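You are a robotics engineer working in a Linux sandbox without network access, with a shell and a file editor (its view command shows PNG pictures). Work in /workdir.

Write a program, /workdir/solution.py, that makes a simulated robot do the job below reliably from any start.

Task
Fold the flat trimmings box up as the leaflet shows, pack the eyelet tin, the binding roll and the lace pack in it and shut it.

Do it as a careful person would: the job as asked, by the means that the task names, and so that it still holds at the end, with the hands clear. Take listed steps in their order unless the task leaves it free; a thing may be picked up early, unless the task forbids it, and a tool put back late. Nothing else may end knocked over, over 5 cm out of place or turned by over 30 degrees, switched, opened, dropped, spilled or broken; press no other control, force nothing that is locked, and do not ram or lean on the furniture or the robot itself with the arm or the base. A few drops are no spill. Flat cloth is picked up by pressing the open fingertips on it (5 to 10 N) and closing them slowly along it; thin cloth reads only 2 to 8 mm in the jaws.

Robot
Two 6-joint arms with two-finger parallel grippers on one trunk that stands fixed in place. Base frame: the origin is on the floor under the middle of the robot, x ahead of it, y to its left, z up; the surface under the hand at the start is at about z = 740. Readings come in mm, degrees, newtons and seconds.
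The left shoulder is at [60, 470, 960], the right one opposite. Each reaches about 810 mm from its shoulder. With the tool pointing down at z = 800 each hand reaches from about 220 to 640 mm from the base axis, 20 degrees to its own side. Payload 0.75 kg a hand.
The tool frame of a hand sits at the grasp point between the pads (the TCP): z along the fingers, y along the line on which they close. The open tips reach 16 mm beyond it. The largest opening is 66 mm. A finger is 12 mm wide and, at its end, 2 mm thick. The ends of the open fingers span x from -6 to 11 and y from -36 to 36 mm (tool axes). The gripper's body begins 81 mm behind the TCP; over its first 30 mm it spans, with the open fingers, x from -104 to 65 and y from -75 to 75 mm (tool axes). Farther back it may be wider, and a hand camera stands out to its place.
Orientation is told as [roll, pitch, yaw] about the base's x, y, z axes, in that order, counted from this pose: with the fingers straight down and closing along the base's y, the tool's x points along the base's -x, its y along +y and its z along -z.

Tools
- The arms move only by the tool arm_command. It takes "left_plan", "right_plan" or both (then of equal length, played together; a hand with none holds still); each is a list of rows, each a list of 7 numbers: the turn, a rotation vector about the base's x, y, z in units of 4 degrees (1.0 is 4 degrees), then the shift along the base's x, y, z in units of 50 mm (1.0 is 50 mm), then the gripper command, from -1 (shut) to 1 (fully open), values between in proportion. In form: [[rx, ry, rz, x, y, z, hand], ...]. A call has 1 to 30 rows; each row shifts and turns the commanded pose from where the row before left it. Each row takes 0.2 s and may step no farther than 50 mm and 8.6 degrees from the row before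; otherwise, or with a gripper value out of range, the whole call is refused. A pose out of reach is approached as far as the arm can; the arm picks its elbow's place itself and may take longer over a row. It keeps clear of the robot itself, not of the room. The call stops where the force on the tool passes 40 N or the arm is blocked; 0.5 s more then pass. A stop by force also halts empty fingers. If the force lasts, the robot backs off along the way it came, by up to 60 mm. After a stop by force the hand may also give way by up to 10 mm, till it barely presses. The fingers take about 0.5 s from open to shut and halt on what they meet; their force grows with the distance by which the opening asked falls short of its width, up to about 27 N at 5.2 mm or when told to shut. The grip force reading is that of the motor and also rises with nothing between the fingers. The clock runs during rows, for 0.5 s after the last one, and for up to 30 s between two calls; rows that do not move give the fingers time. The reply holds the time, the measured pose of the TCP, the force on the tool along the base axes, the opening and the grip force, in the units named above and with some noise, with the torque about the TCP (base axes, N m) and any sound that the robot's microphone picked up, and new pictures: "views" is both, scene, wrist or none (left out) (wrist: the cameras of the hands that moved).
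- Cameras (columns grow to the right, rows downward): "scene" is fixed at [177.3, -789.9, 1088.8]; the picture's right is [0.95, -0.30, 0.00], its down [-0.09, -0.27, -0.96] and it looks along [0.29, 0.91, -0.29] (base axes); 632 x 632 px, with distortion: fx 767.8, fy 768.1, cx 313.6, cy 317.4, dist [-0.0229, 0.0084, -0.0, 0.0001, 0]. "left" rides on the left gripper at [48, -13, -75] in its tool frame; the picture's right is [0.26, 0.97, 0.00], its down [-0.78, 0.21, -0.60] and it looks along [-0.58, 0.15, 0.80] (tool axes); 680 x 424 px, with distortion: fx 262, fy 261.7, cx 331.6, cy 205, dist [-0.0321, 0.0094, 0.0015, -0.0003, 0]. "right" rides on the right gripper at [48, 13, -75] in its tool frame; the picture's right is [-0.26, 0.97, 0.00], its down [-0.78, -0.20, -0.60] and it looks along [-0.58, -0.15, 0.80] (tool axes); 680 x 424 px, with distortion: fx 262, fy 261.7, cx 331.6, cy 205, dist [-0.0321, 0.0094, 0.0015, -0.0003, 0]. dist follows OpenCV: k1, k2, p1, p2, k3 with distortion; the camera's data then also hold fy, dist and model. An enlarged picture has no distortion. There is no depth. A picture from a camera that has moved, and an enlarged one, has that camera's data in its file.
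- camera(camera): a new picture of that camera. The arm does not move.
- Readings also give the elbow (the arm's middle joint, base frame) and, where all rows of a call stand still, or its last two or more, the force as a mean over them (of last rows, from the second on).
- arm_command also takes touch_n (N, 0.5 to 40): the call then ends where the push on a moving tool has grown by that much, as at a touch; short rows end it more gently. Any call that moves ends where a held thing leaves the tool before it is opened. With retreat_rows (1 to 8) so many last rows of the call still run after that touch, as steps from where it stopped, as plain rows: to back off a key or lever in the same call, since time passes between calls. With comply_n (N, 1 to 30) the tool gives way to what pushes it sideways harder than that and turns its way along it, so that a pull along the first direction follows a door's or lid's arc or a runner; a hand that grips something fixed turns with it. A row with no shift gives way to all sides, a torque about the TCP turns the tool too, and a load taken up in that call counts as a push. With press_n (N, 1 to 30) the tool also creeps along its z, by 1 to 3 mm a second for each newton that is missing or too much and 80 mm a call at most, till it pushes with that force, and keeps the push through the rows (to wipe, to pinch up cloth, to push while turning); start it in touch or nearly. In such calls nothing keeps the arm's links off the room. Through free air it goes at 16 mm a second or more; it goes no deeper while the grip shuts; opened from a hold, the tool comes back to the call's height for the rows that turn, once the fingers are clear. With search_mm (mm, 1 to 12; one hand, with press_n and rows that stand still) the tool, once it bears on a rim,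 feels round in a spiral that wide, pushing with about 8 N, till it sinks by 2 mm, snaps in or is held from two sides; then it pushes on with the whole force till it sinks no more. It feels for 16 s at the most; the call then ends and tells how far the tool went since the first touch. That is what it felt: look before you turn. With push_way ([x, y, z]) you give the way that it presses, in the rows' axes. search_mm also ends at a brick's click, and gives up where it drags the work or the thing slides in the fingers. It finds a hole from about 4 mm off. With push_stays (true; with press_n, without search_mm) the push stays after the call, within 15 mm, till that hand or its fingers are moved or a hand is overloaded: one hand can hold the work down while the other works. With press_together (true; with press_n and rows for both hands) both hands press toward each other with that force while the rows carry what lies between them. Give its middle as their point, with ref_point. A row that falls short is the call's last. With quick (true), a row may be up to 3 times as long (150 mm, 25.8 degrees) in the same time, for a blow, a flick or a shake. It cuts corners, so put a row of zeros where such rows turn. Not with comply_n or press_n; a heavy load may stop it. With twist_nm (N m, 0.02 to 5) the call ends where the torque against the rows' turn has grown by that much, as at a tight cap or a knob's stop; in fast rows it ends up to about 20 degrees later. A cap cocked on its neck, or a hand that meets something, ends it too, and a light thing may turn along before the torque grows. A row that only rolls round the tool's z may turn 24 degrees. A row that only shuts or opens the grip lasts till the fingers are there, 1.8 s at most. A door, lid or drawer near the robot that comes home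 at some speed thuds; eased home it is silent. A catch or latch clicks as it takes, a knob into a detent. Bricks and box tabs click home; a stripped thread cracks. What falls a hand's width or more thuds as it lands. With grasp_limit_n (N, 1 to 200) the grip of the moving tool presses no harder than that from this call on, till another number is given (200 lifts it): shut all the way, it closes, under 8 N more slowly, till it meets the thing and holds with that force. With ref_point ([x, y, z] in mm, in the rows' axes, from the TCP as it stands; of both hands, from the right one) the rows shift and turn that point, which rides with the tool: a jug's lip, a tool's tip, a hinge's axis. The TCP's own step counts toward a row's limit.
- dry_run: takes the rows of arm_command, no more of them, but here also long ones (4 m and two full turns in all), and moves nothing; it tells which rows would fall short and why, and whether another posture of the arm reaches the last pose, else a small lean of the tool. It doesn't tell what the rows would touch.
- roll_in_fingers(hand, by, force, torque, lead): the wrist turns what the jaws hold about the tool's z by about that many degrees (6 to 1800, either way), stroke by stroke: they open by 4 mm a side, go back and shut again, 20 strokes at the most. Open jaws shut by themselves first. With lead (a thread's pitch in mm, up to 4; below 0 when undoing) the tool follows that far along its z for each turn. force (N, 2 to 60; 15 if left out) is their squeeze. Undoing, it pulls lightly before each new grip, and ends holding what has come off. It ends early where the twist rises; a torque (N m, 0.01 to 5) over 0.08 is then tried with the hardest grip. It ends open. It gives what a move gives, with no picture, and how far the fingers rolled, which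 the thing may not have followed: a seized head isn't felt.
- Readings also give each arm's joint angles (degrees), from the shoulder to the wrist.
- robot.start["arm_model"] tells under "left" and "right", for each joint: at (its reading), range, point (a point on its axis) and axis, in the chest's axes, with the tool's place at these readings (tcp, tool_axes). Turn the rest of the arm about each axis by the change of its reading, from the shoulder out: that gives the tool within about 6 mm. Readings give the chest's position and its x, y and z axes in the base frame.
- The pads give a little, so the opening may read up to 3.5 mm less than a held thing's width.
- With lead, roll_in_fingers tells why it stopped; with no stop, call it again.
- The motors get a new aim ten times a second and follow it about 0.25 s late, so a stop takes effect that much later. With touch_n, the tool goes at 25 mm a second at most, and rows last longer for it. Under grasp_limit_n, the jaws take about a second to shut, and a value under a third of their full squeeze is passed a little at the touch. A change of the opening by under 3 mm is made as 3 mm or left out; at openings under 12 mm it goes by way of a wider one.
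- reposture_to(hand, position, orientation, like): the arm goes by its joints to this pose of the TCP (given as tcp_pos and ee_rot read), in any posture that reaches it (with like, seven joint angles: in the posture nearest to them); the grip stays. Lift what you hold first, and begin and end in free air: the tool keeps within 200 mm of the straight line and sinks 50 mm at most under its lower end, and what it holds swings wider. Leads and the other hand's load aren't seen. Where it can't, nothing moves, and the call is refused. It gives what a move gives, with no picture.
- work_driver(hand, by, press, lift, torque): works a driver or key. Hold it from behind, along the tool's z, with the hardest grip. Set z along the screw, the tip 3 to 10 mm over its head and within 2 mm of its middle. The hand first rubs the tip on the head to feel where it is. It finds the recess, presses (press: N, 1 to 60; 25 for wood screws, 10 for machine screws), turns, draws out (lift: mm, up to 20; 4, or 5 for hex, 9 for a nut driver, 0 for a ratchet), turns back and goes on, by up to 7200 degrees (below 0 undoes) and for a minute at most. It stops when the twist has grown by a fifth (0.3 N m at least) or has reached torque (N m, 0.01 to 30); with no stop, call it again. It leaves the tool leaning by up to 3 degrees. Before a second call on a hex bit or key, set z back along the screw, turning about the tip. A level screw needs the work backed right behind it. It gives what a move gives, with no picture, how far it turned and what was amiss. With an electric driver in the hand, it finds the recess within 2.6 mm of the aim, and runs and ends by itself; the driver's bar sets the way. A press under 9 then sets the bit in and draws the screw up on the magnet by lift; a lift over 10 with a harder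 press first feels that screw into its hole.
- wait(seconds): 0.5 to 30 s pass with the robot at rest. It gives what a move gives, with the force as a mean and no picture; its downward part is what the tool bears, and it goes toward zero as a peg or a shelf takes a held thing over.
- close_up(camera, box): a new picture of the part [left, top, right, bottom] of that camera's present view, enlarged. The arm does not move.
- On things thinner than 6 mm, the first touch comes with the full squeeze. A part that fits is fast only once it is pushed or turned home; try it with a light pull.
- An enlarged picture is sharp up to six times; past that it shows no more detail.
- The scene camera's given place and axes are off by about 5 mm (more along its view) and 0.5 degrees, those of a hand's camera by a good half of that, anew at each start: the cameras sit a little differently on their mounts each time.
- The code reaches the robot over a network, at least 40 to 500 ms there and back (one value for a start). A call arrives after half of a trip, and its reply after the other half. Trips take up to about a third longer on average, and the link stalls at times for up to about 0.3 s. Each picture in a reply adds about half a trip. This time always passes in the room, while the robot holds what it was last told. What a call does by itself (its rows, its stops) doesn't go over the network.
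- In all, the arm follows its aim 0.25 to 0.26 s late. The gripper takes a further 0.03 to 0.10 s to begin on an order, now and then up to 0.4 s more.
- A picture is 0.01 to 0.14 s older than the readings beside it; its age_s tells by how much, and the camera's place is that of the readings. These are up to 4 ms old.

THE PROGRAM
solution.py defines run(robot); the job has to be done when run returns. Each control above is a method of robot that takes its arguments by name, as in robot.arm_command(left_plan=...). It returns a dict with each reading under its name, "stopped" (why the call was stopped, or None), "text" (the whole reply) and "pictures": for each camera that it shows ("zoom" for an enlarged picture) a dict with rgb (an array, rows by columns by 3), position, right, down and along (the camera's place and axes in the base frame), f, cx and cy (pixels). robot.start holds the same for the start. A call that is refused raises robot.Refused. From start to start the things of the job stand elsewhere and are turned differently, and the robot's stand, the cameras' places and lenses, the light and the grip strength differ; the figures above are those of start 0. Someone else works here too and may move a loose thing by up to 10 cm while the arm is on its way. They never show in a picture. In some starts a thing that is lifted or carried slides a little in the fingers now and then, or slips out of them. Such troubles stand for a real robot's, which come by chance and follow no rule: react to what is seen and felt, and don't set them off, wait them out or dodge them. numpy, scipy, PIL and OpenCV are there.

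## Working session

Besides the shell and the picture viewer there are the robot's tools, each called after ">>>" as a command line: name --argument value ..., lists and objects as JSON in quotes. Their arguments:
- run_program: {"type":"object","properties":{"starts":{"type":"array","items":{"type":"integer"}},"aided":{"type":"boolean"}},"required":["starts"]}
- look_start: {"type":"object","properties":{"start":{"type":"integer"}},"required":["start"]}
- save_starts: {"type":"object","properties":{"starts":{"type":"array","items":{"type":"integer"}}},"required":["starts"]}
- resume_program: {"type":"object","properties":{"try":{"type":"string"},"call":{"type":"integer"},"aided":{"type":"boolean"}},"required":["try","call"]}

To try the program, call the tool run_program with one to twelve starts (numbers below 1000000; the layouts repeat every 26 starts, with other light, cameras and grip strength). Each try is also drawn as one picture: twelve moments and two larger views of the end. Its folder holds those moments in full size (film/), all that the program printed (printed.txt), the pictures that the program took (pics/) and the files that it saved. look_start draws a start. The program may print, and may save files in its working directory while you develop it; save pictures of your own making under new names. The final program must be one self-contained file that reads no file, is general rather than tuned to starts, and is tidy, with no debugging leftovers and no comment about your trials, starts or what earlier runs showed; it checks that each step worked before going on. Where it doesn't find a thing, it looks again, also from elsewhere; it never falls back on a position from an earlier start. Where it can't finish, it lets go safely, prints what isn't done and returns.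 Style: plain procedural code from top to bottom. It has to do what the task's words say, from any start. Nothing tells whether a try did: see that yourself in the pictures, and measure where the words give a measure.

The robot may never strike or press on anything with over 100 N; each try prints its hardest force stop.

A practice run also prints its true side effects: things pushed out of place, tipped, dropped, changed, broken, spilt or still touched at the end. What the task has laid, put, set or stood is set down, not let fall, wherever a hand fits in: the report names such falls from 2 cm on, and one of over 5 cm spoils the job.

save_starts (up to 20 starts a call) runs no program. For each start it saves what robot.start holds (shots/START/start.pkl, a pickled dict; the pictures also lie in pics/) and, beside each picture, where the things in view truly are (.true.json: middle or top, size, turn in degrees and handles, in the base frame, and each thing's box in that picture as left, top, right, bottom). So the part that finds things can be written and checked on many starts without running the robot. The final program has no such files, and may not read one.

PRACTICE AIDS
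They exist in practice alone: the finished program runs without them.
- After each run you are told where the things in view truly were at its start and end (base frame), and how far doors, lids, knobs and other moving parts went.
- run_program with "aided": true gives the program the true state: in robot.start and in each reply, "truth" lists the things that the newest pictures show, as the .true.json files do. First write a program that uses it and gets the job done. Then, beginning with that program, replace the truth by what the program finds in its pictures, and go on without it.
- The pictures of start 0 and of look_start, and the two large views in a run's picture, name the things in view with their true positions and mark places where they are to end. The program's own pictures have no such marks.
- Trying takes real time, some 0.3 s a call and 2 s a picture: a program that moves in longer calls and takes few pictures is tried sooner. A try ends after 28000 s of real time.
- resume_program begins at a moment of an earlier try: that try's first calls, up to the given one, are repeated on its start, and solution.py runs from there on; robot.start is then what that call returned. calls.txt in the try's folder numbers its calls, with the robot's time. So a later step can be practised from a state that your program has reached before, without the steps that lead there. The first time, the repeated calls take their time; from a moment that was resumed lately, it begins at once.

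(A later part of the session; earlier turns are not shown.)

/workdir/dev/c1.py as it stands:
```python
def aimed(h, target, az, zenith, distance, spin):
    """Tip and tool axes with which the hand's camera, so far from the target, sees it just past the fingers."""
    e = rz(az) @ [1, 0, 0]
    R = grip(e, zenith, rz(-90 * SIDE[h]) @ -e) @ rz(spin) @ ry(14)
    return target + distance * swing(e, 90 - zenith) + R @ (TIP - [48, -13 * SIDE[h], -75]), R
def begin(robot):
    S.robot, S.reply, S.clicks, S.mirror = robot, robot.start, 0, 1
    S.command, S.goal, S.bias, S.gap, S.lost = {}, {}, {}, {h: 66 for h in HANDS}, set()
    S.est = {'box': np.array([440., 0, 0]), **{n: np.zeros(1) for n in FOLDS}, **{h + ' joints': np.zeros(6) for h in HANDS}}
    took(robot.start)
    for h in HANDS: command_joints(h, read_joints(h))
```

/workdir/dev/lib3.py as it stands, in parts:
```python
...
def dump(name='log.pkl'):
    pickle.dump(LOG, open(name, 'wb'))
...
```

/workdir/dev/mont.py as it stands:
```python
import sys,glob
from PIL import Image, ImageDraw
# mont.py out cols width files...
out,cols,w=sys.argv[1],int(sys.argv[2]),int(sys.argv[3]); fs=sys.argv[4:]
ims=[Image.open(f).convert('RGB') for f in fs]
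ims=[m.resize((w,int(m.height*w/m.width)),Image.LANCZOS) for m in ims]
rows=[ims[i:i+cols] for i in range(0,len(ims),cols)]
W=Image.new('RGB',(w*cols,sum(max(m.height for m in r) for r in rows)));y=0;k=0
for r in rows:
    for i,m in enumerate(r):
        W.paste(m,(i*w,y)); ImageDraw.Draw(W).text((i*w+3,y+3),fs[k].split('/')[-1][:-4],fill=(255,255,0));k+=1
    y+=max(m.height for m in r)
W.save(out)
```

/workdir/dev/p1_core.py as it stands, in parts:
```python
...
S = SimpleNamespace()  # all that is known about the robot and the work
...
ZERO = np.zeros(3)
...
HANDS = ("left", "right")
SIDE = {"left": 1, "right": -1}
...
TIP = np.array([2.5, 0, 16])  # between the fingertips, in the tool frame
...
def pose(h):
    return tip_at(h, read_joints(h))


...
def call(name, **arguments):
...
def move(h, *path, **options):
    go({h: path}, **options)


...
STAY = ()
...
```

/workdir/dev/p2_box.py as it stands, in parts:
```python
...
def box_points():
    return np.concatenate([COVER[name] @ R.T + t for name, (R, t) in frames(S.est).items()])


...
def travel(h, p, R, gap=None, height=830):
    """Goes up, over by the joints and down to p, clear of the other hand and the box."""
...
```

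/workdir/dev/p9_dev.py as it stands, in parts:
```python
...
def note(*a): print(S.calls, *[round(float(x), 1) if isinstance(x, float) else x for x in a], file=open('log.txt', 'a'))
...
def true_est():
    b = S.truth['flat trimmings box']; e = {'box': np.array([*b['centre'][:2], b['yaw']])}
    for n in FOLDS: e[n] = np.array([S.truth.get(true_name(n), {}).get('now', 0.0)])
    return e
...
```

>>> run_program --starts '[2,3,8,11,14,15]' --aided true

```text
start 2: the program ran to its end; ended at 131 s after 63 calls; force stops 0; side effects: none; picture: runs/084_start2/film.png
truly, at the start (base frame, mm): flat trimmings box middle [368.0, 9.0, 741.0], turned 159.0 degrees; eyelet tin middle [617.0, 252.0, 748.0], turned -89.0 degrees; flat trimmings box inside top [368.0, 7.0, 743.0], turned 159.0 degrees; binding roll middle [412.0, 291.0, 748.0], turned 39.0 degrees; lace pack middle [406.0, -317.0, 748.0], turned -149.0 degrees; flat trimmings box back wall middle [336.0, -76.0, 741.0], turned to -0.0 degrees (shut 90.0, open 0.0); flat trimmings box lid middle [305.0, -156.0, 741.0], turned to -0.0 degrees (shut 90.0, open 0.0); flat trimmings box left back ear middle [441.0, -116.0, 741.0], turned to 0.0 degrees (shut 90.0, open 0.0); flat trimmings box right back ear middle [230.0, -35.0, 741.0], turned to 0.0 degrees (shut 90.0, open 0.0); flat trimmings box left lid wing middle [400.0, -196.0, 741.0], turned to 0.0 degrees (shut 90.0, open 0.0); flat trimmings box right lid wing middle [208.0, -121.0, 741.0], turned to 0.0 degrees (shut 90.0, open 0.0); flat trimmings box lid flap middle [275.0, -231.0, 741.0], turned to 0.0 degrees (shut 90.0, open 0.0); flat trimmings box left side middle [474.0, -32.0, 741.0], turned to 0.0 degrees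 (shut 90.0, open 0.0); flat trimmings box right side middle [263.0, 49.0, 741.0], turned to 0.0 degrees (shut 90.0, open 0.0); flat trimmings box front wall middle [401.0, 93.0, 741.0], turned to -0.0 degrees (shut 90.0, open 0.0); flat trimmings box right front ear middle [296.0, 136.0, 741.0], turned to -0.0 degrees (shut 90.0, open 0.0)
truly, at the end (base frame, mm): flat trimmings box middle [368.0, 9.0, 741.0], turned 159.0 degrees; eyelet tin middle [617.0, 252.0, 748.0], turned -89.0 degrees; flat trimmings box inside top [368.0, 7.0, 743.0], turned 159.0 degrees; binding roll middle [412.0, 291.0, 748.0], turned 39.0 degrees; lace pack middle [406.0, -317.0, 748.0], turned -149.0 degrees; flat trimmings box left lid wing middle [400.0, -196.0, 741.0], turned to 0.0 degrees (shut 90.0, open 0.0); flat trimmings box inner wall middle [419.0, 139.0, 741.0], turned to 0.0 degrees (shut 90.0, open 0.0); flat trimmings box left back ear middle [441.0, -116.0, 741.0], turned to 0.0 degrees (shut 90.0, open 0.0); flat trimmings box wall top middle [410.0, 116.0, 741.0], turned to -0.0 degrees (shut 90.0, open 0.0); flat trimmings box front wall middle [401.0, 93.0, 741.0], turned to -0.0 degrees (shut 90.0, open 0.0); flat trimmings box lid middle [305.0, -156.0, 741.0], turned to -0.0 degrees (shut 90.0, open 0.0); flat trimmings box lid flap middle [275.0, -231.0, 741.0], turned to 0.0 degrees (shut 90.0, open 0.0); flat trimmings box right front ear middle [296.0, 136.0, 741.0], turned to -0.0 degrees (shut 90.0, open 0.0); flat trimmings box back wall middle [336.0, -76.0, 741.0], turned to -0.0 degrees (shut 90.0, open 0.0); flat trimmings box left front ear middle [507.0, 54.0, 741.0], turned to -0.0 degrees (shut 90.0, open 0.0); flat trimmings box left side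 middle [474.0, -32.0, 741.0], turned to 0.0 degrees (shut 90.0, open 0.0)
truly, parts that move: flat trimmings box back wall turns from 90 (shut) to 0 (open) degrees: -0 at the start, -0 to -0 on the way, -0 at the end; flat trimmings box lid turns from 90 (shut) to 0 (open) degrees: -0 at the start, -0 to -0 on the way, -0 at the end; flat trimmings box left back ear turns from 90 (shut) to 0 (open) degrees: 0 at the start, 0 to 0 on the way, 0 at the end; flat trimmings box right back ear turns from 90 (shut) to 0 (open) degrees: 0 at the start, 0 to 0 on the way, 0 at the end; flat trimmings box left lid wing turns from 90 (shut) to 0 (open) degrees: 0 at the start, 0 to 0 on the way, 0 at the end; flat trimmings box right lid wing turns from 90 (shut) to 0 (open) degrees: 0 at the start, 0 to 0 on the way, 0 at the end; flat trimmings box lid flap turns from 90 (shut) to 0 (open) degrees: 0 at the start, 0 to 0 on the way, 0 at the end; flat trimmings box left side turns from 90 (shut) to 0 (open) degrees: 0 at the start, 0 to 0 on the way, 0 at the end

start 3: the program ran to its end; ended at 141 s after 63 calls; force stops 0; side effects: none; picture: runs/084_start3/film.png
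truly, at the start (base frame, mm): flat trimmings box middle [426.0, -73.0, 741.0], turned 7.0 degrees; eyelet tin middle [518.0, 302.0, 748.0], turned -46.0 degrees; flat trimmings box inside top [426.0, -71.0, 743.0], turned 7.0 degrees; binding roll middle [367.0, 329.0, 748.0], turned -154.0 degrees; lace pack middle [424.0, -354.0, 748.0], turned -29.0 degrees; flat trimmings box left front ear middle [325.0, -178.0, 741.0], turned to -0.0 degrees (shut 90.0, open 0.0); flat trimmings box left side middle [314.0, -86.0, 741.0], turned to 0.0 degrees (shut 90.0, open 0.0); flat trimmings box left lid wing middle [303.0, 93.0, 741.0], turned to 0.0 degrees (shut 90.0, open 0.0); flat trimmings box front wall middle [437.0, -163.0, 741.0], turned to -0.0 degrees (shut 90.0, open 0.0); flat trimmings box lid flap middle [396.0, 183.0, 741.0], turned to 0.0 degrees (shut 90.0, open 0.0); flat trimmings box lid middle [405.0, 102.0, 741.0], turned to 0.0 degrees (shut 90.0, open 0.0); flat trimmings box wall top middle [440.0, -188.0, 741.0], turned to -0.0 degrees (shut 90.0, open 0.0); flat trimmings box inner wall middle [443.0, -212.0, 741.0], turned to 0.0 degrees (shut 90.0, open 0.0); flat trimmings box left back ear middle [304.0, 3.0, 741.0], turned to 0.0 degrees (shut 90.0, open 0.0); flat trimmings box back wall middle [416.0, 17.0, 741.0], turned to -0.0 degrees (shut 90.0, open 0.0); flat trimmings box right lid wing middle [507.0, 117.0, 741.0], turned to 0.0 degrees (shut 90.0, open 0.0)
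truly, at the end (base frame, mm): flat trimmings box middle [426.0, -73.0, 741.0], turned 7.0 degrees; eyelet tin middle [518.0, 302.0, 748.0], turned -46.0 degrees; flat trimmings box inside top [426.0, -71.0, 743.0], turned 7.0 degrees; binding roll middle [367.0, 329.0, 748.0], turned -154.0 degrees; lace pack middle [424.0, -354.0, 748.0], turned -29.0 degrees; flat trimmings box inner wall middle [443.0, -212.0, 741.0], turned to 0.0 degrees (shut 90.0, open 0.0); flat trimmings box wall top middle [440.0, -188.0, 741.0], turned to -0.0 degrees (shut 90.0, open 0.0); flat trimmings box front wall middle [437.0, -163.0, 741.0], turned to -0.0 degrees (shut 90.0, open 0.0); flat trimmings box lid flap middle [396.0, 183.0, 741.0], turned to 0.0 degrees (shut 90.0, open 0.0); flat trimmings box left front ear middle [325.0, -178.0, 741.0], turned to -0.0 degrees (shut 90.0, open 0.0); flat trimmings box lid middle [405.0, 102.0, 741.0], turned to 0.0 degrees (shut 90.0, open 0.0); flat trimmings box right front ear middle [550.0, -152.0, 741.0], turned to -0.0 degrees (shut 90.0, open 0.0); flat trimmings box right lid wing middle [507.0, 117.0, 741.0], turned to 0.0 degrees (shut 90.0, open 0.0); flat trimmings box left side middle [314.0, -86.0, 741.0], turned to 0.0 degrees (shut 90.0, open 0.0); flat trimmings box left lid wing middle [303.0, 93.0, 741.0], turned to 0.0 degrees (shut 90.0, open 0.0); flat trimmings box right side middle [539.0, -59.0, 741.0], turned to 0.0 degrees (shut 90.0, open 0.0)
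truly, parts that move: flat trimmings box left front ear turns from 90 (shut) to 0 (open) degrees: -0 at the start, -0 to -0 on the way, -0 at the end; flat trimmings box left side turns from 90 (shut) to 0 (open) degrees: 0 at the start, 0 to 0 on the way, 0 at the end; flat trimmings box left lid wing turns from 90 (shut) to 0 (open) degrees: 0 at the start, 0 to 0 on the way, 0 at the end; flat trimmings box front wall turns from 90 (shut) to 0 (open) degrees: -0 at the start, -0 to -0 on the way, -0 at the end; flat trimmings box lid flap turns from 90 (shut) to 0 (open) degrees: 0 at the start, 0 to 0 on the way, 0 at the end; flat trimmings box lid turns from 90 (shut) to 0 (open) degrees: 0 at the start, 0 to 0 on the way, 0 at the end; flat trimmings box wall top turns from 90 (shut) to 0 (open) degrees: -0 at the start, -0 to -0 on the way, -0 at the end; flat trimmings box inner wall turns from 90 (shut) to 0 (open) degrees: 0 at the start, 0 to 0 on the way, 0 at the end

start 8: the program ran to its end; ended at 118 s after 63 calls; force stops 0; side effects: none; picture: runs/084_start8/film.png
truly, at the start (base frame, mm): flat trimmings box middle [448.0, 152.0, 741.0], turned -176.0 degrees; eyelet tin middle [513.0, 417.0, 748.0], turned 45.0 degrees; flat trimmings box inside top [448.0, 151.0, 743.0], turned -176.0 degrees; binding roll middle [417.0, 370.0, 748.0], turned 169.0 degrees; lace pack middle [659.0, -201.0, 748.0], turned 55.0 degrees; flat trimmings box inner wall middle [438.0, 292.0, 741.0], turned to 0.0 degrees (shut 90.0, open 0.0); flat trimmings box wall top middle [440.0, 268.0, 741.0], turned to -0.0 degrees (shut 90.0, open 0.0); flat trimmings box front wall middle [441.0, 243.0, 741.0], turned to -0.0 degrees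 (shut 90.0, open 0.0); flat trimmings box left front ear middle [554.0, 253.0, 741.0], turned to -0.0 degrees (shut 90.0, open 0.0); flat trimmings box right front ear middle [329.0, 237.0, 741.0], turned to -0.0 degrees (shut 90.0, open 0.0); flat trimmings box right back ear middle [342.0, 55.0, 741.0], turned to 0.0 degrees (shut 90.0, open 0.0); flat trimmings box right lid wing middle [358.0, -33.0, 741.0], turned to 0.0 degrees (shut 90.0, open 0.0); flat trimmings box left side middle [561.0, 160.0, 741.0], turned to 0.0 degrees (shut 90.0, open 0.0); flat trimmings box right side middle [335.0, 144.0, 741.0], turned to 0.0 degrees (shut 90.0, open 0.0); flat trimmings box back wall middle [454.0, 62.0, 741.0], turned to -0.0 degrees (shut 90.0, open 0.0); flat trimmings box lid middle [460.0, -23.0, 741.0], turned to -0.0 degrees (shut 90.0, open 0.0)
truly, at the end (base frame, mm): flat trimmings box middle [448.0, 152.0, 741.0], turned -176.0 degrees; eyelet tin middle [513.0, 417.0, 748.0], turned 45.0 degrees; flat trimmings box inside top [448.0, 151.0, 743.0], turned -176.0 degrees; binding roll middle [417.0, 370.0, 748.0], turned 169.0 degrees; lace pack middle [659.0, -201.0, 748.0], turned 55.0 degrees; flat trimmings box front wall middle [441.0, 243.0, 741.0], turned to -0.0 degrees (shut 90.0, open 0.0); flat trimmings box wall top middle [440.0, 268.0, 741.0], turned to -0.0 degrees (shut 90.0, open 0.0); flat trimmings box inner wall middle [438.0, 292.0, 741.0], turned to 0.0 degrees (shut 90.0, open 0.0); flat trimmings box right front ear middle [329.0, 237.0, 741.0], turned to -0.0 degrees (shut 90.0, open 0.0); flat trimmings box lid flap middle [466.0, -104.0, 741.0], turned to 0.0 degrees (shut 90.0, open 0.0); flat trimmings box right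 side middle [335.0, 144.0, 741.0], turned to 0.0 degrees (shut 90.0, open 0.0); flat trimmings box left front ear middle [554.0, 253.0, 741.0], turned to -0.0 degrees (shut 90.0, open 0.0); flat trimmings box left side middle [561.0, 160.0, 741.0], turned to 0.0 degrees (shut 90.0, open 0.0); flat trimmings box back wall middle [454.0, 62.0, 741.0], turned to -0.0 degrees (shut 90.0, open 0.0); flat trimmings box right back ear middle [342.0, 55.0, 741.0], turned to 0.0 degrees (shut 90.0, open 0.0); flat trimmings box lid middle [460.0, -23.0, 741.0], turned to -0.0 degrees (shut 90.0, open 0.0)
truly, parts that move: flat trimmings box inner wall turns from 90 (shut) to 0 (open) degrees: 0 at the start, 0 to 0 on the way, 0 at the end; flat trimmings box wall top turns from 90 (shut) to 0 (open) degrees: -0 at the start, -0 to -0 on the way, -0 at the end; flat trimmings box front wall turns from 90 (shut) to 0 (open) degrees: -0 at the start, -0 to -0 on the way, -0 at the end; flat trimmings box left front ear turns from 90 (shut) to 0 (open) degrees: -0 at the start, -0 to -0 on the way, -0 at the end; flat trimmings box right front ear turns from 90 (shut) to 0 (open) degrees: -0 at the start, -0 to -0 on the way, -0 at the end; flat trimmings box right back ear turns from 90 (shut) to 0 (open) degrees: 0 at the start, 0 to 0 on the way, 0 at the end; flat trimmings box right lid wing turns from 90 (shut) to 0 (open) degrees: 0 at the start, 0 to 0 on the way, 0 at the end; flat trimmings box left side turns from 90 (shut) to 0 (open) degrees: 0 at the start, 0 to 0 on the way, 0 at the end

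start 11: the program ran to its end; ended at 130 s after 63 calls; force stops 0; side effects: none; picture: runs/084_start11/film.png
truly, at the start (base frame, mm): flat trimmings box middle [432.0, -6.0, 741.0], turned -155.0 degrees; eyelet tin middle [339.0, 248.0, 748.0], turned -1.0 degrees; flat trimmings box inside top [433.0, -8.0, 743.0], turned -155.0 degrees; binding roll middle [578.0, 341.0, 748.0], turned -50.0 degrees; lace pack middle [563.0, -360.0, 748.0], turned -56.0 degrees; flat trimmings box inner wall middle [373.0, 121.0, 741.0], turned to 0.0 degrees (shut 90.0, open 0.0); flat trimmings box wall top middle [383.0, 98.0, 741.0], turned to -0.0 degrees (shut 90.0, open 0.0); flat trimmings box front wall middle [394.0, 76.0, 741.0], turned to -0.0 degrees (shut 90.0, open 0.0); flat trimmings box right front ear middle [290.0, 30.0, 741.0], turned to -0.0 degrees (shut 90.0, open 0.0); flat trimmings box right back ear middle [367.0, -136.0, 741.0], turned to 0.0 degrees (shut 90.0, open 0.0); flat trimmings box right side middle [329.0, -54.0, 741.0], turned to 0.0 degrees (shut 90.0, open 0.0); flat trimmings box right lid wing middle [413.0, -212.0, 741.0], turned to 0.0 degrees (shut 90.0, open 0.0); flat trimmings box left front ear middle [495.0, 125.0, 741.0], turned to -0.0 degrees (shut 90.0, open 0.0); flat trimmings box back wall middle [470.0, -89.0, 741.0], turned to -0.0 degrees (shut 90.0, open 0.0); flat trimmings box lid middle [506.0, -166.0, 741.0], turned to 0.0 degrees (shut 90.0, open 0.0); flat trimmings box left side middle [534.0, 41.0, 741.0], turned to 0.0 degrees (shut 90.0, open 0.0)
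truly, at the end (base frame, mm): flat trimmings box middle [432.0, -6.0, 741.0], turned -155.0 degrees; eyelet tin middle [339.0, 248.0, 748.0], turned -1.0 degrees; flat trimmings box inside top [433.0, -8.0, 743.0], turned -155.0 degrees; binding roll middle [578.0, 341.0, 748.0], turned -50.0 degrees; lace pack middle [563.0, -360.0, 748.0], turned -56.0 degrees; flat trimmings box right lid wing middle [413.0, -212.0, 741.0], turned to 0.0 degrees (shut 90.0, open 0.0); flat trimmings box lid middle [506.0, -166.0, 741.0], turned to 0.0 degrees (shut 90.0, open 0.0); flat trimmings box lid flap middle [540.0, -240.0, 741.0], turned to 0.0 degrees (shut 90.0, open 0.0); flat trimmings box left front ear middle [495.0, 125.0, 741.0], turned to -0.0 degrees (shut 90.0, open 0.0); flat trimmings box inner wall middle [373.0, 121.0, 741.0], turned to 0.0 degrees (shut 90.0, open 0.0); flat trimmings box right back ear middle [367.0, -136.0, 741.0], turned to 0.0 degrees (shut 90.0, open 0.0); flat trimmings box wall top middle [383.0, 98.0, 741.0], turned to -0.0 degrees (shut 90.0, open 0.0); flat trimmings box back wall middle [470.0, -89.0, 741.0], turned to -0.0 degrees (shut 90.0, open 0.0); flat trimmings box front wall middle [394.0, 76.0, 741.0], turned to -0.0 degrees (shut 90.0, open 0.0); flat trimmings box left lid wing middle [601.0, -126.0, 741.0], turned to 0.0 degrees (shut 90.0, open 0.0); flat trimmings box left side middle [534.0, 41.0, 741.0], turned to 0.0 degrees (shut 90.0, open 0.0)
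truly, parts that move: flat trimmings box inner wall turns from 90 (shut) to 0 (open) degrees: 0 at the start, 0 to 0 on the way, 0 at the end; flat trimmings box wall top turns from 90 (shut) to 0 (open) degrees: -0 at the start, -0 to -0 on the way, -0 at the end; flat trimmings box front wall turns from 90 (shut) to 0 (open) degrees: -0 at the start, -0 to -0 on the way, -0 at the end; flat trimmings box right front ear turns from 90 (shut) to 0 (open) degrees: -0 at the start, -0 to -0 on the way, -0 at the end; flat trimmings box right back ear turns from 90 (shut) to 0 (open) degrees: 0 at the start, 0 to 0 on the way, 0 at the end; flat trimmings box right side turns from 90 (shut) to 0 (open) degrees: 0 at the start, 0 to 0 on the way, 0 at the end; flat trimmings box right lid wing turns from 90 (shut) to 0 (open) degrees: 0 at the start, 0 to 0 on the way, 0 at the end; flat trimmings box left front ear turns from 90 (shut) to 0 (open) degrees: -0 at the start, -0 to -0 on the way, -0 at the end

start 14: the program ran to its end; ended at 123 s after 63 calls; force stops 0; side effects: none; picture: runs/084_start14/film.png
truly, at the start (base frame, mm): flat trimmings box middle [480.0, -144.0, 741.0], turned 19.0 degrees; eyelet tin middle [595.0, 287.0, 748.0], turned -75.0 degrees; flat trimmings box inside top [479.0, -143.0, 743.0], turned 19.0 degrees; binding roll middle [502.0, 170.0, 748.0], turned -160.0 degrees; lace pack middle [572.0, -345.0, 748.0], turned -153.0 degrees; flat trimmings box lid flap middle [396.0, 99.0, 741.0], turned to 0.0 degrees (shut 90.0, open 0.0); flat trimmings box left lid wing middle [324.0, -9.0, 741.0], turned to 0.0 degrees (shut 90.0, open 0.0); flat trimmings box lid middle [422.0, 22.0, 741.0], turned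 to 0.0 degrees (shut 90.0, open 0.0); flat trimmings box left side middle [373.0, -181.0, 741.0], turned to 0.0 degrees (shut 90.0, open 0.0); flat trimmings box left back ear middle [344.0, -96.0, 741.0], turned to 0.0 degrees (shut 90.0, open 0.0); flat trimmings box left front ear middle [403.0, -269.0, 741.0], turned to -0.0 degrees (shut 90.0, open 0.0); flat trimmings box right lid wing middle [519.0, 58.0, 741.0], turned to 0.0 degrees (shut 90.0, open 0.0); flat trimmings box back wall middle [450.0, -59.0, 741.0], turned to -0.0 degrees (shut 90.0, open 0.0); flat trimmings box front wall middle [509.0, -230.0, 741.0], turned to -0.0 degrees (shut 90.0, open 0.0); flat trimmings box wall top middle [517.0, -254.0, 741.0], turned to -0.0 degrees (shut 90.0, open 0.0); flat trimmings box right back ear middle [557.0, -22.0, 741.0], turned to 0.0 degrees (shut 90.0, open 0.0)
truly, at the end (base frame, mm): flat trimmings box middle [480.0, -144.0, 741.0], turned 19.0 degrees; eyelet tin middle [595.0, 287.0, 748.0], turned -75.0 degrees; flat trimmings box inside top [479.0, -143.0, 743.0], turned 19.0 degrees; binding roll middle [502.0, 170.0, 748.0], turned -160.0 degrees; lace pack middle [572.0, -345.0, 748.0], turned -153.0 degrees; flat trimmings box left front ear middle [403.0, -269.0, 741.0], turned to -0.0 degrees (shut 90.0, open 0.0); flat trimmings box front wall middle [509.0, -230.0, 741.0], turned to -0.0 degrees (shut 90.0, open 0.0); flat trimmings box left side middle [373.0, -181.0, 741.0], turned to 0.0 degrees (shut 90.0, open 0.0); flat trimmings box wall top middle [517.0, -254.0, 741.0], turned to -0.0 degrees (shut 90.0, open 0.0); flat trimmings box inner wall middle [525.0, -277.0, 741.0], turned to 0.0 degrees (shut 90.0, open 0.0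); flat trimmings box lid flap middle [396.0, 99.0, 741.0], turned to 0.0 degrees (shut 90.0, open 0.0); flat trimmings box left back ear middle [344.0, -96.0, 741.0], turned to 0.0 degrees (shut 90.0, open 0.0); flat trimmings box back wall middle [450.0, -59.0, 741.0], turned to -0.0 degrees (shut 90.0, open 0.0); flat trimmings box right lid wing middle [519.0, 58.0, 741.0], turned to 0.0 degrees (shut 90.0, open 0.0); flat trimmings box right front ear middle [617.0, -195.0, 741.0], turned to -0.0 degrees (shut 90.0, open 0.0); flat trimmings box right side middle [587.0, -108.0, 741.0], turned to 0.0 degrees (shut 90.0, open 0.0)
truly, parts that move: flat trimmings box lid flap turns from 90 (shut) to 0 (open) degrees: 0 at the start, 0 to 0 on the way, 0 at the end; flat trimmings box left lid wing turns from 90 (shut) to 0 (open) degrees: 0 at the start, 0 to 0 on the way, 0 at the end; flat trimmings box lid turns from 90 (shut) to 0 (open) degrees: 0 at the start, 0 to 0 on the way, 0 at the end; flat trimmings box left side turns from 90 (shut) to 0 (open) degrees: 0 at the start, 0 to 0 on the way, 0 at the end; flat trimmings box left back ear turns from 90 (shut) to 0 (open) degrees: 0 at the start, 0 to 0 on the way, 0 at the end; flat trimmings box left front ear turns from 90 (shut) to 0 (open) degrees: -0 at the start, -0 to -0 on the way, -0 at the end; flat trimmings box right lid wing turns from 90 (shut) to 0 (open) degrees: 0 at the start, 0 to 0 on the way, 0 at the end; flat trimmings box back wall turns from 90 (shut) to 0 (open) degrees: -0 at the start, -0 to -0 on the way, -0 at the end

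start 15: the program ran to its end; ended at 129 s after 63 calls; force stops 0; side effects: none; picture: runs/084_start15/film.png
truly, at the start (base frame, mm): flat trimmings box middle [474.0, -16.0, 741.0], turned -10.0 degrees; eyelet tin middle [379.0, 342.0, 748.0], turned -113.0 degrees; flat trimmings box inside top [475.0, -15.0, 743.0], turned -10.0 degrees; binding roll middle [629.0, 287.0, 748.0], turned 77.0 degrees; lace pack middle [426.0, -299.0, 748.0], turned 54.0 degrees; flat trimmings box lid flap middle [517.0, 238.0, 741.0], turned to 0.0 degrees (shut 90.0, open 0.0); flat trimmings box left lid wing middle [402.0, 177.0, 741.0], turned to 0.0 degrees (shut 90.0, open 0.0); flat trimmings box left front ear middle [348.0, -89.0, 741.0], turned to -0.0 degrees (shut 90.0, open 0.0); flat trimmings box lid middle [504.0, 158.0, 741.0], turned to 0.0 degrees (shut 90.0, open 0.0); flat trimmings box left side middle [363.0, 2.0, 741.0], turned to 0.0 degrees (shut 90.0, open 0.0); flat trimmings box front wall middle [459.0, -106.0, 741.0], turned to -0.0 degrees (shut 90.0, open 0.0); flat trimmings box wall top middle [455.0, -130.0, 741.0], turned to -0.0 degrees (shut 90.0, open 0.0); flat trimmings box inner wall middle [451.0, -154.0, 741.0], turned to 0.0 degrees (shut 90.0, open 0.0); flat trimmings box left back ear middle [378.0, 91.0, 741.0], turned to 0.0 degrees (shut 90.0, open 0.0); flat trimmings box back wall middle [489.0, 73.0, 741.0], turned to -0.0 degrees (shut 90.0, open 0.0); flat trimmings box right lid wing middle [606.0, 143.0, 741.0], turned to 0.0 degrees (shut 90.0, open 0.0)
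truly, at the end (base frame, mm): flat trimmings box middle [474.0, -16.0, 741.0], turned -10.0 degrees; eyelet tin middle [379.0, 342.0, 748.0], turned -113.0 degrees; flat trimmings box inside top [475.0, -15.0, 743.0], turned -10.0 degrees; binding roll middle [629.0, 287.0, 748.0], turned 77.0 degrees; lace pack middle [426.0, -299.0, 748.0], turned 54.0 degrees; flat trimmings box left lid wing middle [402.0, 177.0, 741.0], turned to 0.0 degrees (shut 90.0, open 0.0); flat trimmings box inner wall middle [451.0, -154.0, 741.0], turned to 0.0 degrees (shut 90.0, open 0.0); flat trimmings box lid flap middle [517.0, 238.0, 741.0], turned to 0.0 degrees (shut 90.0, open 0.0); flat trimmings box wall top middle [455.0, -130.0, 741.0], turned to -0.0 degrees (shut 90.0, open 0.0); flat trimmings box lid middle [504.0, 158.0, 741.0], turned to 0.0 degrees (shut 90.0, open 0.0); flat trimmings box front wall middle [459.0, -106.0, 741.0], turned to -0.0 degrees (shut 90.0, open 0.0); flat trimmings box left back ear middle [378.0, 91.0, 741.0], turned to 0.0 degrees (shut 90.0, open 0.0); flat trimmings box left front ear middle [348.0, -89.0, 741.0], turned to -0.0 degrees (shut 90.0, open 0.0); flat trimmings box back wall middle [489.0, 73.0, 741.0], turned to -0.0 degrees (shut 90.0, open 0.0); flat trimmings box right front ear middle [570.0, -127.0, 741.0], turned to -0.0 degrees (shut 90.0, open 0.0); flat trimmings box right lid wing middle [606.0, 143.0, 741.0], turned to 0.0 degrees (shut 90.0, open 0.0)
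truly, parts that move: flat trimmings box lid flap turns from 90 (shut) to 0 (open) degrees: 0 at the start, 0 to 0 on the way, 0 at the end; flat trimmings box left lid wing turns from 90 (shut) to 0 (open) degrees: 0 at the start, 0 to 0 on the way, 0 at the end; flat trimmings box left front ear turns from 90 (shut) to 0 (open) degrees: -0 at the start, -0 to -0 on the way, -0 at the end; flat trimmings box lid turns from 90 (shut) to 0 (open) degrees: 0 at the start, 0 to 0 on the way, 0 at the end; flat trimmings box left side turns from 90 (shut) to 0 (open) degrees: 0 at the start, 0 to 0 on the way, 0 at the end; flat trimmings box front wall turns from 90 (shut) to 0 (open) degrees: -0 at the start, -0 to -0 on the way, -0 at the end; flat trimmings box wall top turns from 90 (shut) to 0 (open) degrees: -0 at the start, -0 to -0 on the way, -0 at the end; flat trimmings box inner wall turns from 90 (shut) to 0 (open) degrees: 0 at the start, 0 to 0 on the way, 0 at the end
```

```bash
cd /workdir; ls -d runs/* | tail -6; tail -n 5 runs/08[4-9]*/log.txt | cut -c1-200
```

```text
runs/084_start11
runs/084_start14
runs/084_start15
runs/084_start2
runs/084_start3
runs/084_start8
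==> runs/084_start11/log.txt <==
63 done 1.8 ['stopped', 'taken', 'truth']

==> runs/084_start14/log.txt <==
63 done 1.9 ['stopped', 'taken', 'truth']

==> runs/084_start15/log.txt <==
63 done 1.8 ['stopped', 'taken', 'truth']

==> runs/084_start2/log.txt <==
63 done 1.9 ['stopped', 'taken', 'truth']

==> runs/084_start3/log.txt <==
63 done 1.8 ['stopped', 'taken', 'truth']

==> runs/084_start8/log.txt <==
63 done 1.7 ['stopped', 'taken', 'truth']
```

```bash
cd /workdir; python3 dev/mont.py /tmp/m.png 4 480 $(ls runs/084_start8/pics/*.png | grep -v 000_ | head -16)
```

```text
(no output)
```

View /tmp/m.png

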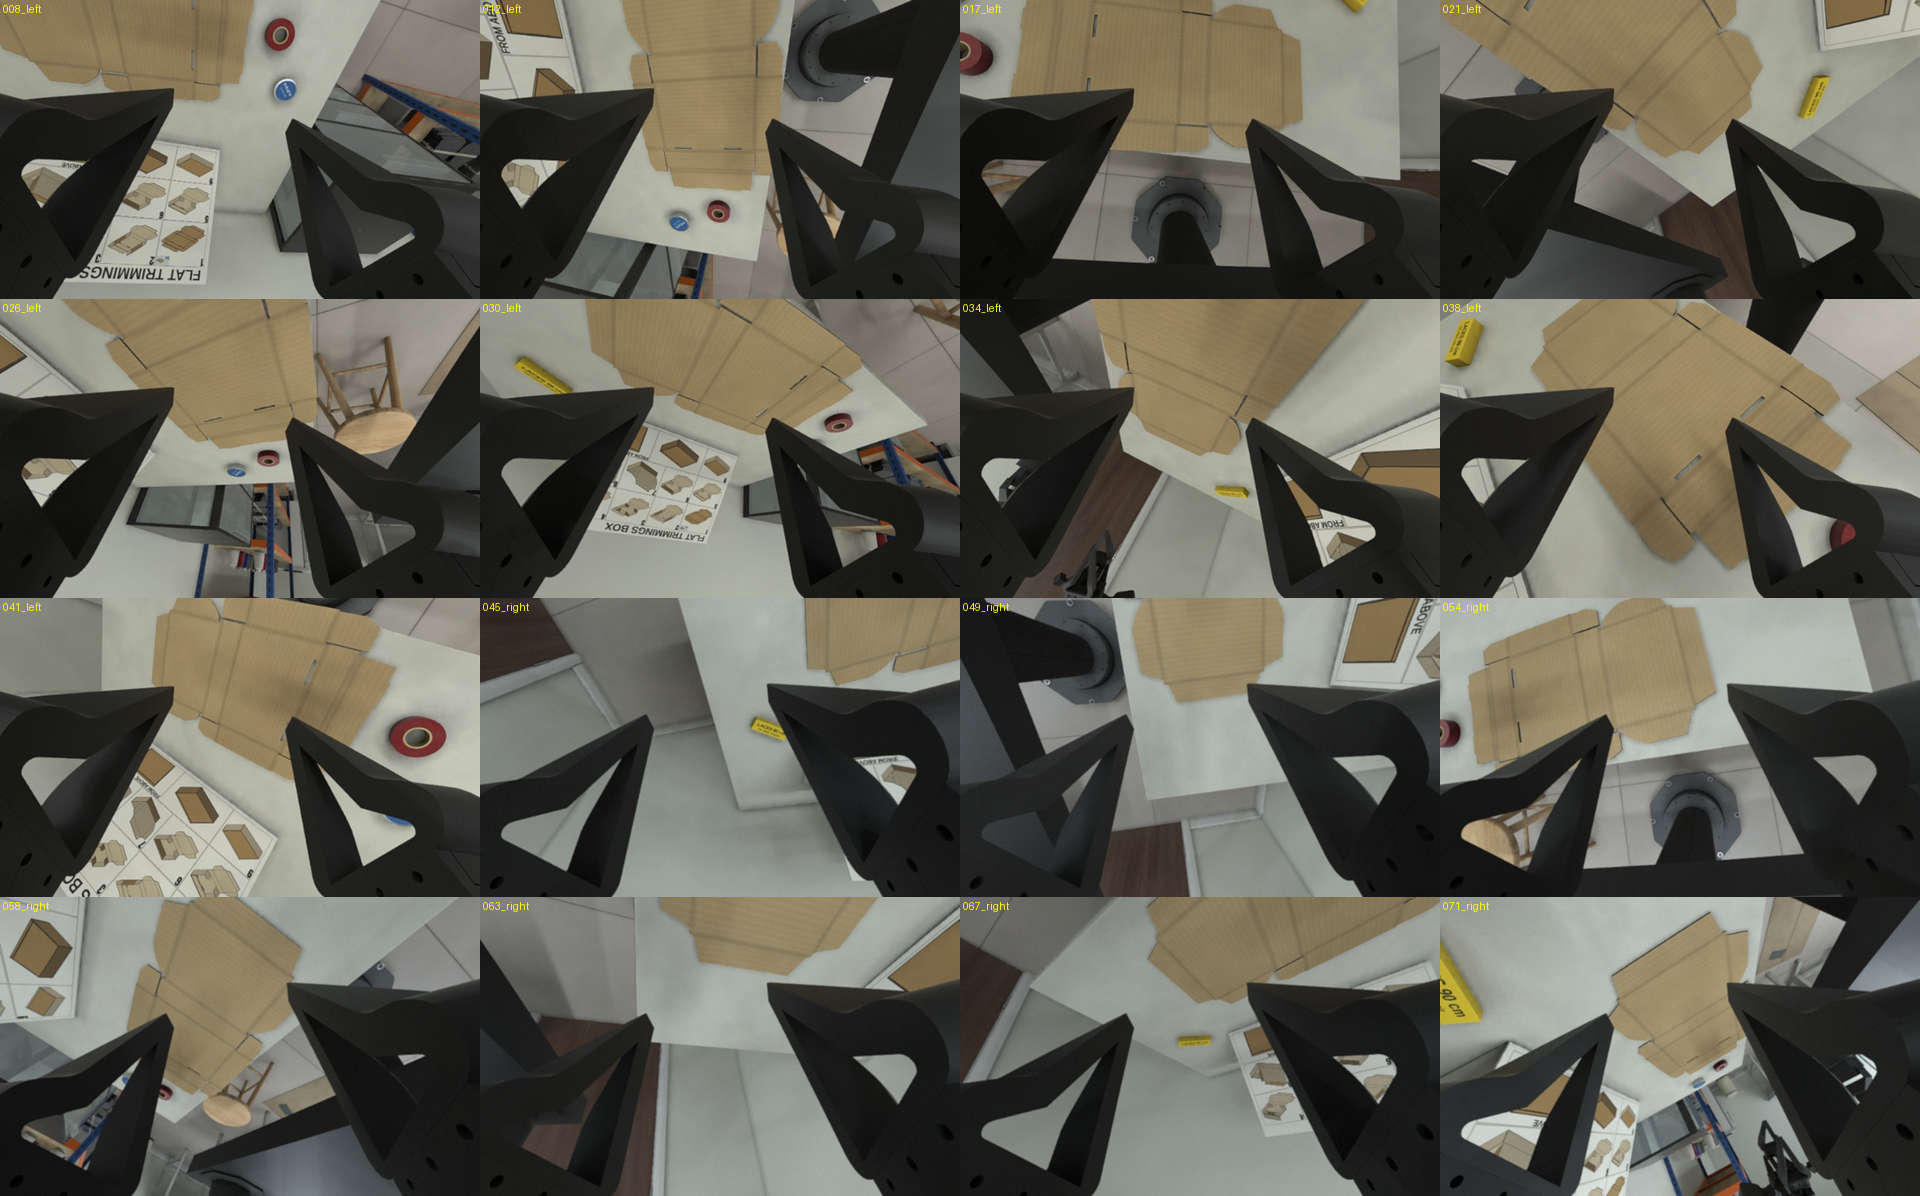

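```bash
cd /workdir/dev; cat > c3.py <<'EOF'
def proj(c,P,p,A):
    q=(P-p)@A.T; return q[:,:2]/q[:,2:]*[c['f'],c['fy']]+[c['cx'],c['cy']]
def run(robot):
    begin(robot); shots=[]
    S.est['left joints']=np.array([-0.8, 1.0, -1.5, 2.1, 1.6, 0.5]); S.est['right joints']=np.array([-0.2, -0.4, 0.8, 1.0, -1.1, 2.8])
    for h in HANDS: S.goal[h]=[*pose(h),ZERO]
    lens={c:call('camera',camera=c)['pictures'][c] for c in ('scene','left','right')}
    S.est.update(true_est()); P=box_points(); target=(P.min(0)+P.max(0))/2
    for az,zen,d,spin in ((105,35,400,0),(150,20,360,20)):
      for h in HANDS:
        travel(h,*aimed(h,target+[0,25*SIDE[h],0],az*SIDE[h],zen,d,spin*SIDE[h]),66,height=930) if az==105 else travel(h,*aimed(h,target+[0,25*SIDE[h],0],az*SIDE[h],zen,d,70*SIDE[h]),66,height=930)
        move(h,STAY,STAY); p,R=pose(h); c=lens[h]
        A=np.array([[0.26*SIDE[h],0.97,0],[-.78,.21*SIDE[h],-.6],[-.58,.15*SIDE[h],.8]])@R.T
        x=proj(c,P,p+R@([48,-13*SIDE[h],-75]-TIP),A); box=[*np.maximum(x.min(0)-15,0),*np.minimum(x.max(0)+15,[680,424])]
        r=call('close_up',camera=h,box=[int(b) for b in box]); shots.append(dict(r['pictures']['zoom'],camera=h)); note(h,box,r['pictures']['zoom']['rgb'].shape,p)
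        if az==150: travel(h,*aimed(h,target+[0,25*SIDE[h],0],105*SIDE[h],35,400,0),66,height=930)
    c=lens['scene']; x=proj(c,P,c['position'],np.array([c['right'],c['down'],c['along']])); box=[*np.maximum(x.min(0)-15,0),*np.minimum(x.max(0)+15,632)]
    r=call('close_up',camera='scene',box=[int(b) for b in box]); shots.append(dict(r['pictures']['zoom'],camera='scene'))
    pickle.dump((shots,S.truth),open('shots.pkl','wb'))
EOF
cat p1_core.py p2_box.py p9_dev.py c1.py c3.py > ../solution.py
```

```text
(no output)
```

>>> resume_program --try "070_start15" --call 344 --aided true

```text
start 15: the program ran to its end; ended at 616 s after 20 calls; force stops 1, the hardest at 40 N; side effects: none; picture: runs/085_start15/film.png
truly, at the start (base frame, mm): flat trimmings box middle [474.0, -16.0, 741.0], turned -10.0 degrees; eyelet tin middle [379.0, 342.0, 748.0], turned -113.0 degrees; flat trimmings box inside top [475.0, -15.0, 743.0], turned -10.0 degrees; binding roll middle [629.0, 287.0, 748.0], turned 77.0 degrees; lace pack middle [426.0, -299.0, 748.0], turned 54.0 degrees; flat trimmings box lid flap middle [517.0, 238.0, 741.0], turned to 0.0 degrees (shut 90.0, open 0.0); flat trimmings box left lid wing middle [402.0, 177.0, 741.0], turned to 0.0 degrees (shut 90.0, open 0.0); flat trimmings box left front ear middle [348.0, -89.0, 741.0], turned to -0.0 degrees (shut 90.0, open 0.0); flat trimmings box lid middle [504.0, 158.0, 741.0], turned to 0.0 degrees (shut 90.0, open 0.0); flat trimmings box left side middle [363.0, 2.0, 741.0], turned to 0.0 degrees (shut 90.0, open 0.0); flat trimmings box front wall middle [459.0, -106.0, 741.0], turned to -0.0 degrees (shut 90.0, open 0.0); flat trimmings box wall top middle [455.0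, -130.0, 741.0], turned to -0.0 degrees (shut 90.0, open 0.0); flat trimmings box inner wall middle [451.0, -154.0, 741.0], turned to 0.0 degrees (shut 90.0, open 0.0); flat trimmings box left back ear middle [378.0, 91.0, 741.0], turned to 0.0 degrees (shut 90.0, open 0.0); flat trimmings box back wall middle [489.0, 73.0, 741.0], turned to -0.0 degrees (shut 90.0, open 0.0); flat trimmings box right lid wing middle [606.0, 143.0, 741.0], turned to 0.0 degrees (shut 90.0, open 0.0)
truly, at the end (base frame, mm): flat trimmings box middle [404.0, -10.0, 742.0], turned 33.0 degrees; eyelet tin middle [379.0, 342.0, 748.0], turned -113.0 degrees; flat trimmings box inside top [403.0, -8.0, 743.0], turned 33.0 degrees; binding roll middle [629.0, 287.0, 748.0], turned 77.0 degrees; lace pack middle [426.0, -299.0, 748.0], turned 54.0 degrees; flat trimmings box left front ear middle [386.0, -100.0, 763.0], turned to 89.2 degrees (shut 90.0, open 0.0); flat trimmings box right lid wing middle [395.0, 197.0, 742.0], turned to 0.1 degrees (shut 90.0, open 0.0); flat trimmings box left side middle [327.0, -59.0, 763.0], turned to 90.1 degrees (shut 90.0, open 0.0); flat trimmings box lid flap middle [266.0, 207.0, 741.0], turned to 0.0 degrees (shut 90.0, open 0.0); flat trimmings box lid middle [309.0, 139.0, 742.0], turned to 0.0 degrees (shut 90.0, open 0.0); flat trimmings box wall top middle [467.0, -107.0, 742.0], turned to 0.0 degrees (shut 90.0, open 0.0); flat trimmings box right back ear middle [424.0, 85.0, 763.0], turned to 80.6 degrees (shut 90.0, open 0.0); flat trimmings box inner wall middle [480.0, -128.0, 742.0], turned to 0.0 degrees (shut 90.0, open 0.0); flat trimmings box front wall middle [453.0, -86.0, 742.0], turned to 0.1 degrees (shut 90.0, open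 0.0); flat trimmings box left back ear middle [311.0, 12.0, 763.0], turned to 84.6 degrees (shut 90.0, open 0.0); flat trimmings box back wall middle [355.0, 67.0, 742.0], turned to -0.0 degrees (shut 90.0, open 0.0)
truly, parts that move: flat trimmings box lid flap turns from 90 (shut) to 0 (open) degrees: 0 at the start, 0 to 0 on the way, 0 at the end; flat trimmings box left lid wing turns from 90 (shut) to 0 (open) degrees: 0 at the start, 0 to 0 on the way, -0 at the end; flat trimmings box left front ear turns from 90 (shut) to 0 (open) degrees: -0 at the start, -60.2 to 152.6 on the way, 89.2 at the end; flat trimmings box lid turns from 90 (shut) to 0 (open) degrees: 0 at the start, -0.1 to 0.3 on the way, 0 at the end; flat trimmings box left side turns from 90 (shut) to 0 (open) degrees: 0 at the start, 0 to 157 on the way, 90.1 at the end; flat trimmings box front wall turns from 90 (shut) to 0 (open) degrees: -0 at the start, -0 to 0.3 on the way, 0.1 at the end; flat trimmings box wall top turns from 90 (shut) to 0 (open) degrees: -0 at the start, -0 to -0 on the way, 0 at the end; flat trimmings box inner wall turns from 90 (shut) to 0 (open) degrees: 0 at the start, 0 to 0 on the way, 0 at the end
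```

>>> resume_program --try "079_start15" --call 666 --aided true

```text
start 15: the program ran to its end; ended at 1146 s after 20 calls; force stops 0; side effects: none; picture: runs/086_start15/film.png
truly, at the start (base frame, mm): flat trimmings box middle [474.0, -16.0, 741.0], turned -10.0 degrees; eyelet tin middle [379.0, 342.0, 748.0], turned -113.0 degrees; flat trimmings box inside top [475.0, -15.0, 743.0], turned -10.0 degrees; binding roll middle [629.0, 287.0, 748.0], turned 77.0 degrees; lace pack middle [426.0, -299.0, 748.0], turned 54.0 degrees; flat trimmings box lid flap middle [517.0, 238.0, 741.0], turned to 0.0 degrees (shut 90.0, open 0.0); flat trimmings box left lid wing middle [402.0, 177.0, 741.0], turned to 0.0 degrees (shut 90.0, open 0.0); flat trimmings box left front ear middle [348.0, -89.0, 741.0], turned to -0.0 degrees (shut 90.0, open 0.0); flat trimmings box lid middle [504.0, 158.0, 741.0], turned to 0.0 degrees (shut 90.0, open 0.0); flat trimmings box left side middle [363.0, 2.0, 741.0], turned to 0.0 degrees (shut 90.0, open 0.0); flat trimmings box front wall middle [459.0, -106.0, 741.0], turned to -0.0 degrees (shut 90.0, open 0.0); flat trimmings box wall top middle [455.0, -130.0, 741.0], turned to -0.0 degrees (shut 90.0, open 0.0); flat trimmings box inner wall middle [451.0, -154.0, 741.0], turned to 0.0 degrees (shut 90.0, open 0.0); flat trimmings box left back ear middle [378.0, 91.0, 741.0], turned to 0.0 degrees (shut 90.0, open 0.0); flat trimmings box back wall middle [489.0, 73.0, 741.0], turned to -0.0 degrees (shut 90.0, open 0.0); flat trimmings box right lid wing middle [606.0, 143.0, 741.0], turned to 0.0 degrees (shut 90.0, open 0.0)
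truly, at the end (base frame, mm): flat trimmings box middle [420.0, -29.0, 741.0], turned 30.0 degrees; eyelet tin middle [379.0, 342.0, 748.0], turned -113.0 degrees; flat trimmings box inside top [420.0, -27.0, 743.0], turned 30.0 degrees; binding roll middle [629.0, 287.0, 748.0], turned 77.0 degrees; lace pack middle [426.0, -299.0, 748.0], turned 54.0 degrees; flat trimmings box lid flap middle [322.0, 141.0, 870.0], turned to 58.7 degrees (shut 90.0, open 0.0); flat trimmings box right lid wing middle [423.0, 137.0, 825.0], turned to 93.9 degrees (shut 90.0, open 0.0); flat trimmings box lid middle [345.0, 101.0, 811.0], turned to 0.5 degrees (shut 90.0, open 0.0); flat trimmings box left lid wing middle [275.0, 51.0, 825.0], turned to 95.9 degrees (shut 90.0, open 0.0); flat trimmings box left front ear middle [398.0, -118.0, 763.0], turned to 89.5 degrees (shut 90.0, open 0.0); flat trimmings box wall top middle [454.0, -86.0, 785.0], turned to 87.0 degrees (shut 90.0, open 0.0); flat trimmings box left side middle [341.0, -75.0, 763.0], turned to 90.1 degrees (shut 90.0, open 0.0); flat trimmings box front wall middle [455.0, -89.0, 763.0], turned to 89.3 degrees (shut 90.0, open 0.0); flat trimmings box inner wall middle [452.0, -83.0, 764.0], turned to 92.0 degrees (shut 90.0, open 0.0); flat trimmings box right back ear middle [446.0, 62.0, 763.0], turned to 90.0 degrees (shut 90.0, open 0.0); flat trimmings box back wall middle [377.0, 45.0, 755.0], turned to 40.2 degrees (shut 90.0, open 0.0)
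truly, parts that move: flat trimmings box lid flap turns from 90 (shut) to 0 (open) degrees: 0 at the start, 0 to 75.7 on the way, 58.7 at the end; flat trimmings box left lid wing turns from 90 (shut) to 0 (open) degrees: 0 at the start, 0 to 95.9 on the way, 95.9 at the end; flat trimmings box left front ear turns from 90 (shut) to 0 (open) degrees: -0 at the start, -0 to 89.5 on the way, 89.5 at the end; flat trimmings box lid turns from 90 (shut) to 0 (open) degrees: 0 at the start, 0 to 12 on the way, 0.5 at the end; flat trimmings box left side turns from 90 (shut) to 0 (open) degrees: 0 at the start, 0 to 90.2 on the way, 90.1 at the end; flat trimmings box front wall turns from 90 (shut) to 0 (open) degrees: -0 at the start, -0 to 89.3 on the way, 89.3 at the end; flat trimmings box wall top turns from 90 (shut) to 0 (open) degrees: -0 at the start, -0 to 87 on the way, 87 at the end; flat trimmings box inner wall turns from 90 (shut) to 0 (open) degrees: 0 at the start, 0 to 92 on the way, 92 at the end
```

```bash
cd /workdir; cat runs/08[56]*/log.txt; python3 dev/mont.py /tmp/m.png 3 660 $(ls runs/085_start15/pics/*zoom.png | tail -5) $(ls runs/086_start15/pics/*zoom.png | tail -5 | head -4)
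```

```text
8 left [np.float64(197.0008970683886), np.float64(0.0), np.float64(505.1575977912172), np.float64(191.18244893660238)] (423, 680, 3) [ 352.3  241.7 1003.6]
11 right [np.float64(229.50442843358945), np.float64(0.0), np.float64(452.9134046376756), np.float64(247.53232401563048)] (423, 680, 3) [ 352.1 -172.9 1003.7]
14 left [np.float64(136.662797242879), np.float64(0.0), np.float64(510.23354630305374), np.float64(209.12192219287715)] (423, 680, 3) [ 322.9  114.2 1015.9]
18 right [np.float64(186.6494694737953), np.float64(0.0), np.float64(555.8618787034357), np.float64(219.6127529017866)] (423, 680, 3) [ 325.2  -43.2 1017.8]
8 left [np.float64(226.08011824576582), np.float64(0.0), np.float64(427.1075700976576), np.float64(178.95126485031165)] (423, 680, 3) [ 363.5  209.3 1052.3]
11 right [np.float64(233.82446701414244), np.float64(0.0), np.float64(494.49287470642696), np.float64(196.7420624631334)] (423, 680, 3) [ 365.6 -204.7 1053.4]
14 left [np.float64(163.82145071167636), np.float64(0.0), np.float64(462.9729810255954), np.float64(185.25381488494992)] (423, 680, 3) [ 335.7   81.6 1064.7]
18 right [np.float64(213.68858902154898), np.float64(0.0), np.float64(555.4302947413006), np.float64(191.9574027170287)] (423, 680, 3) [ 336.8  -75.5 1064.2]
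```

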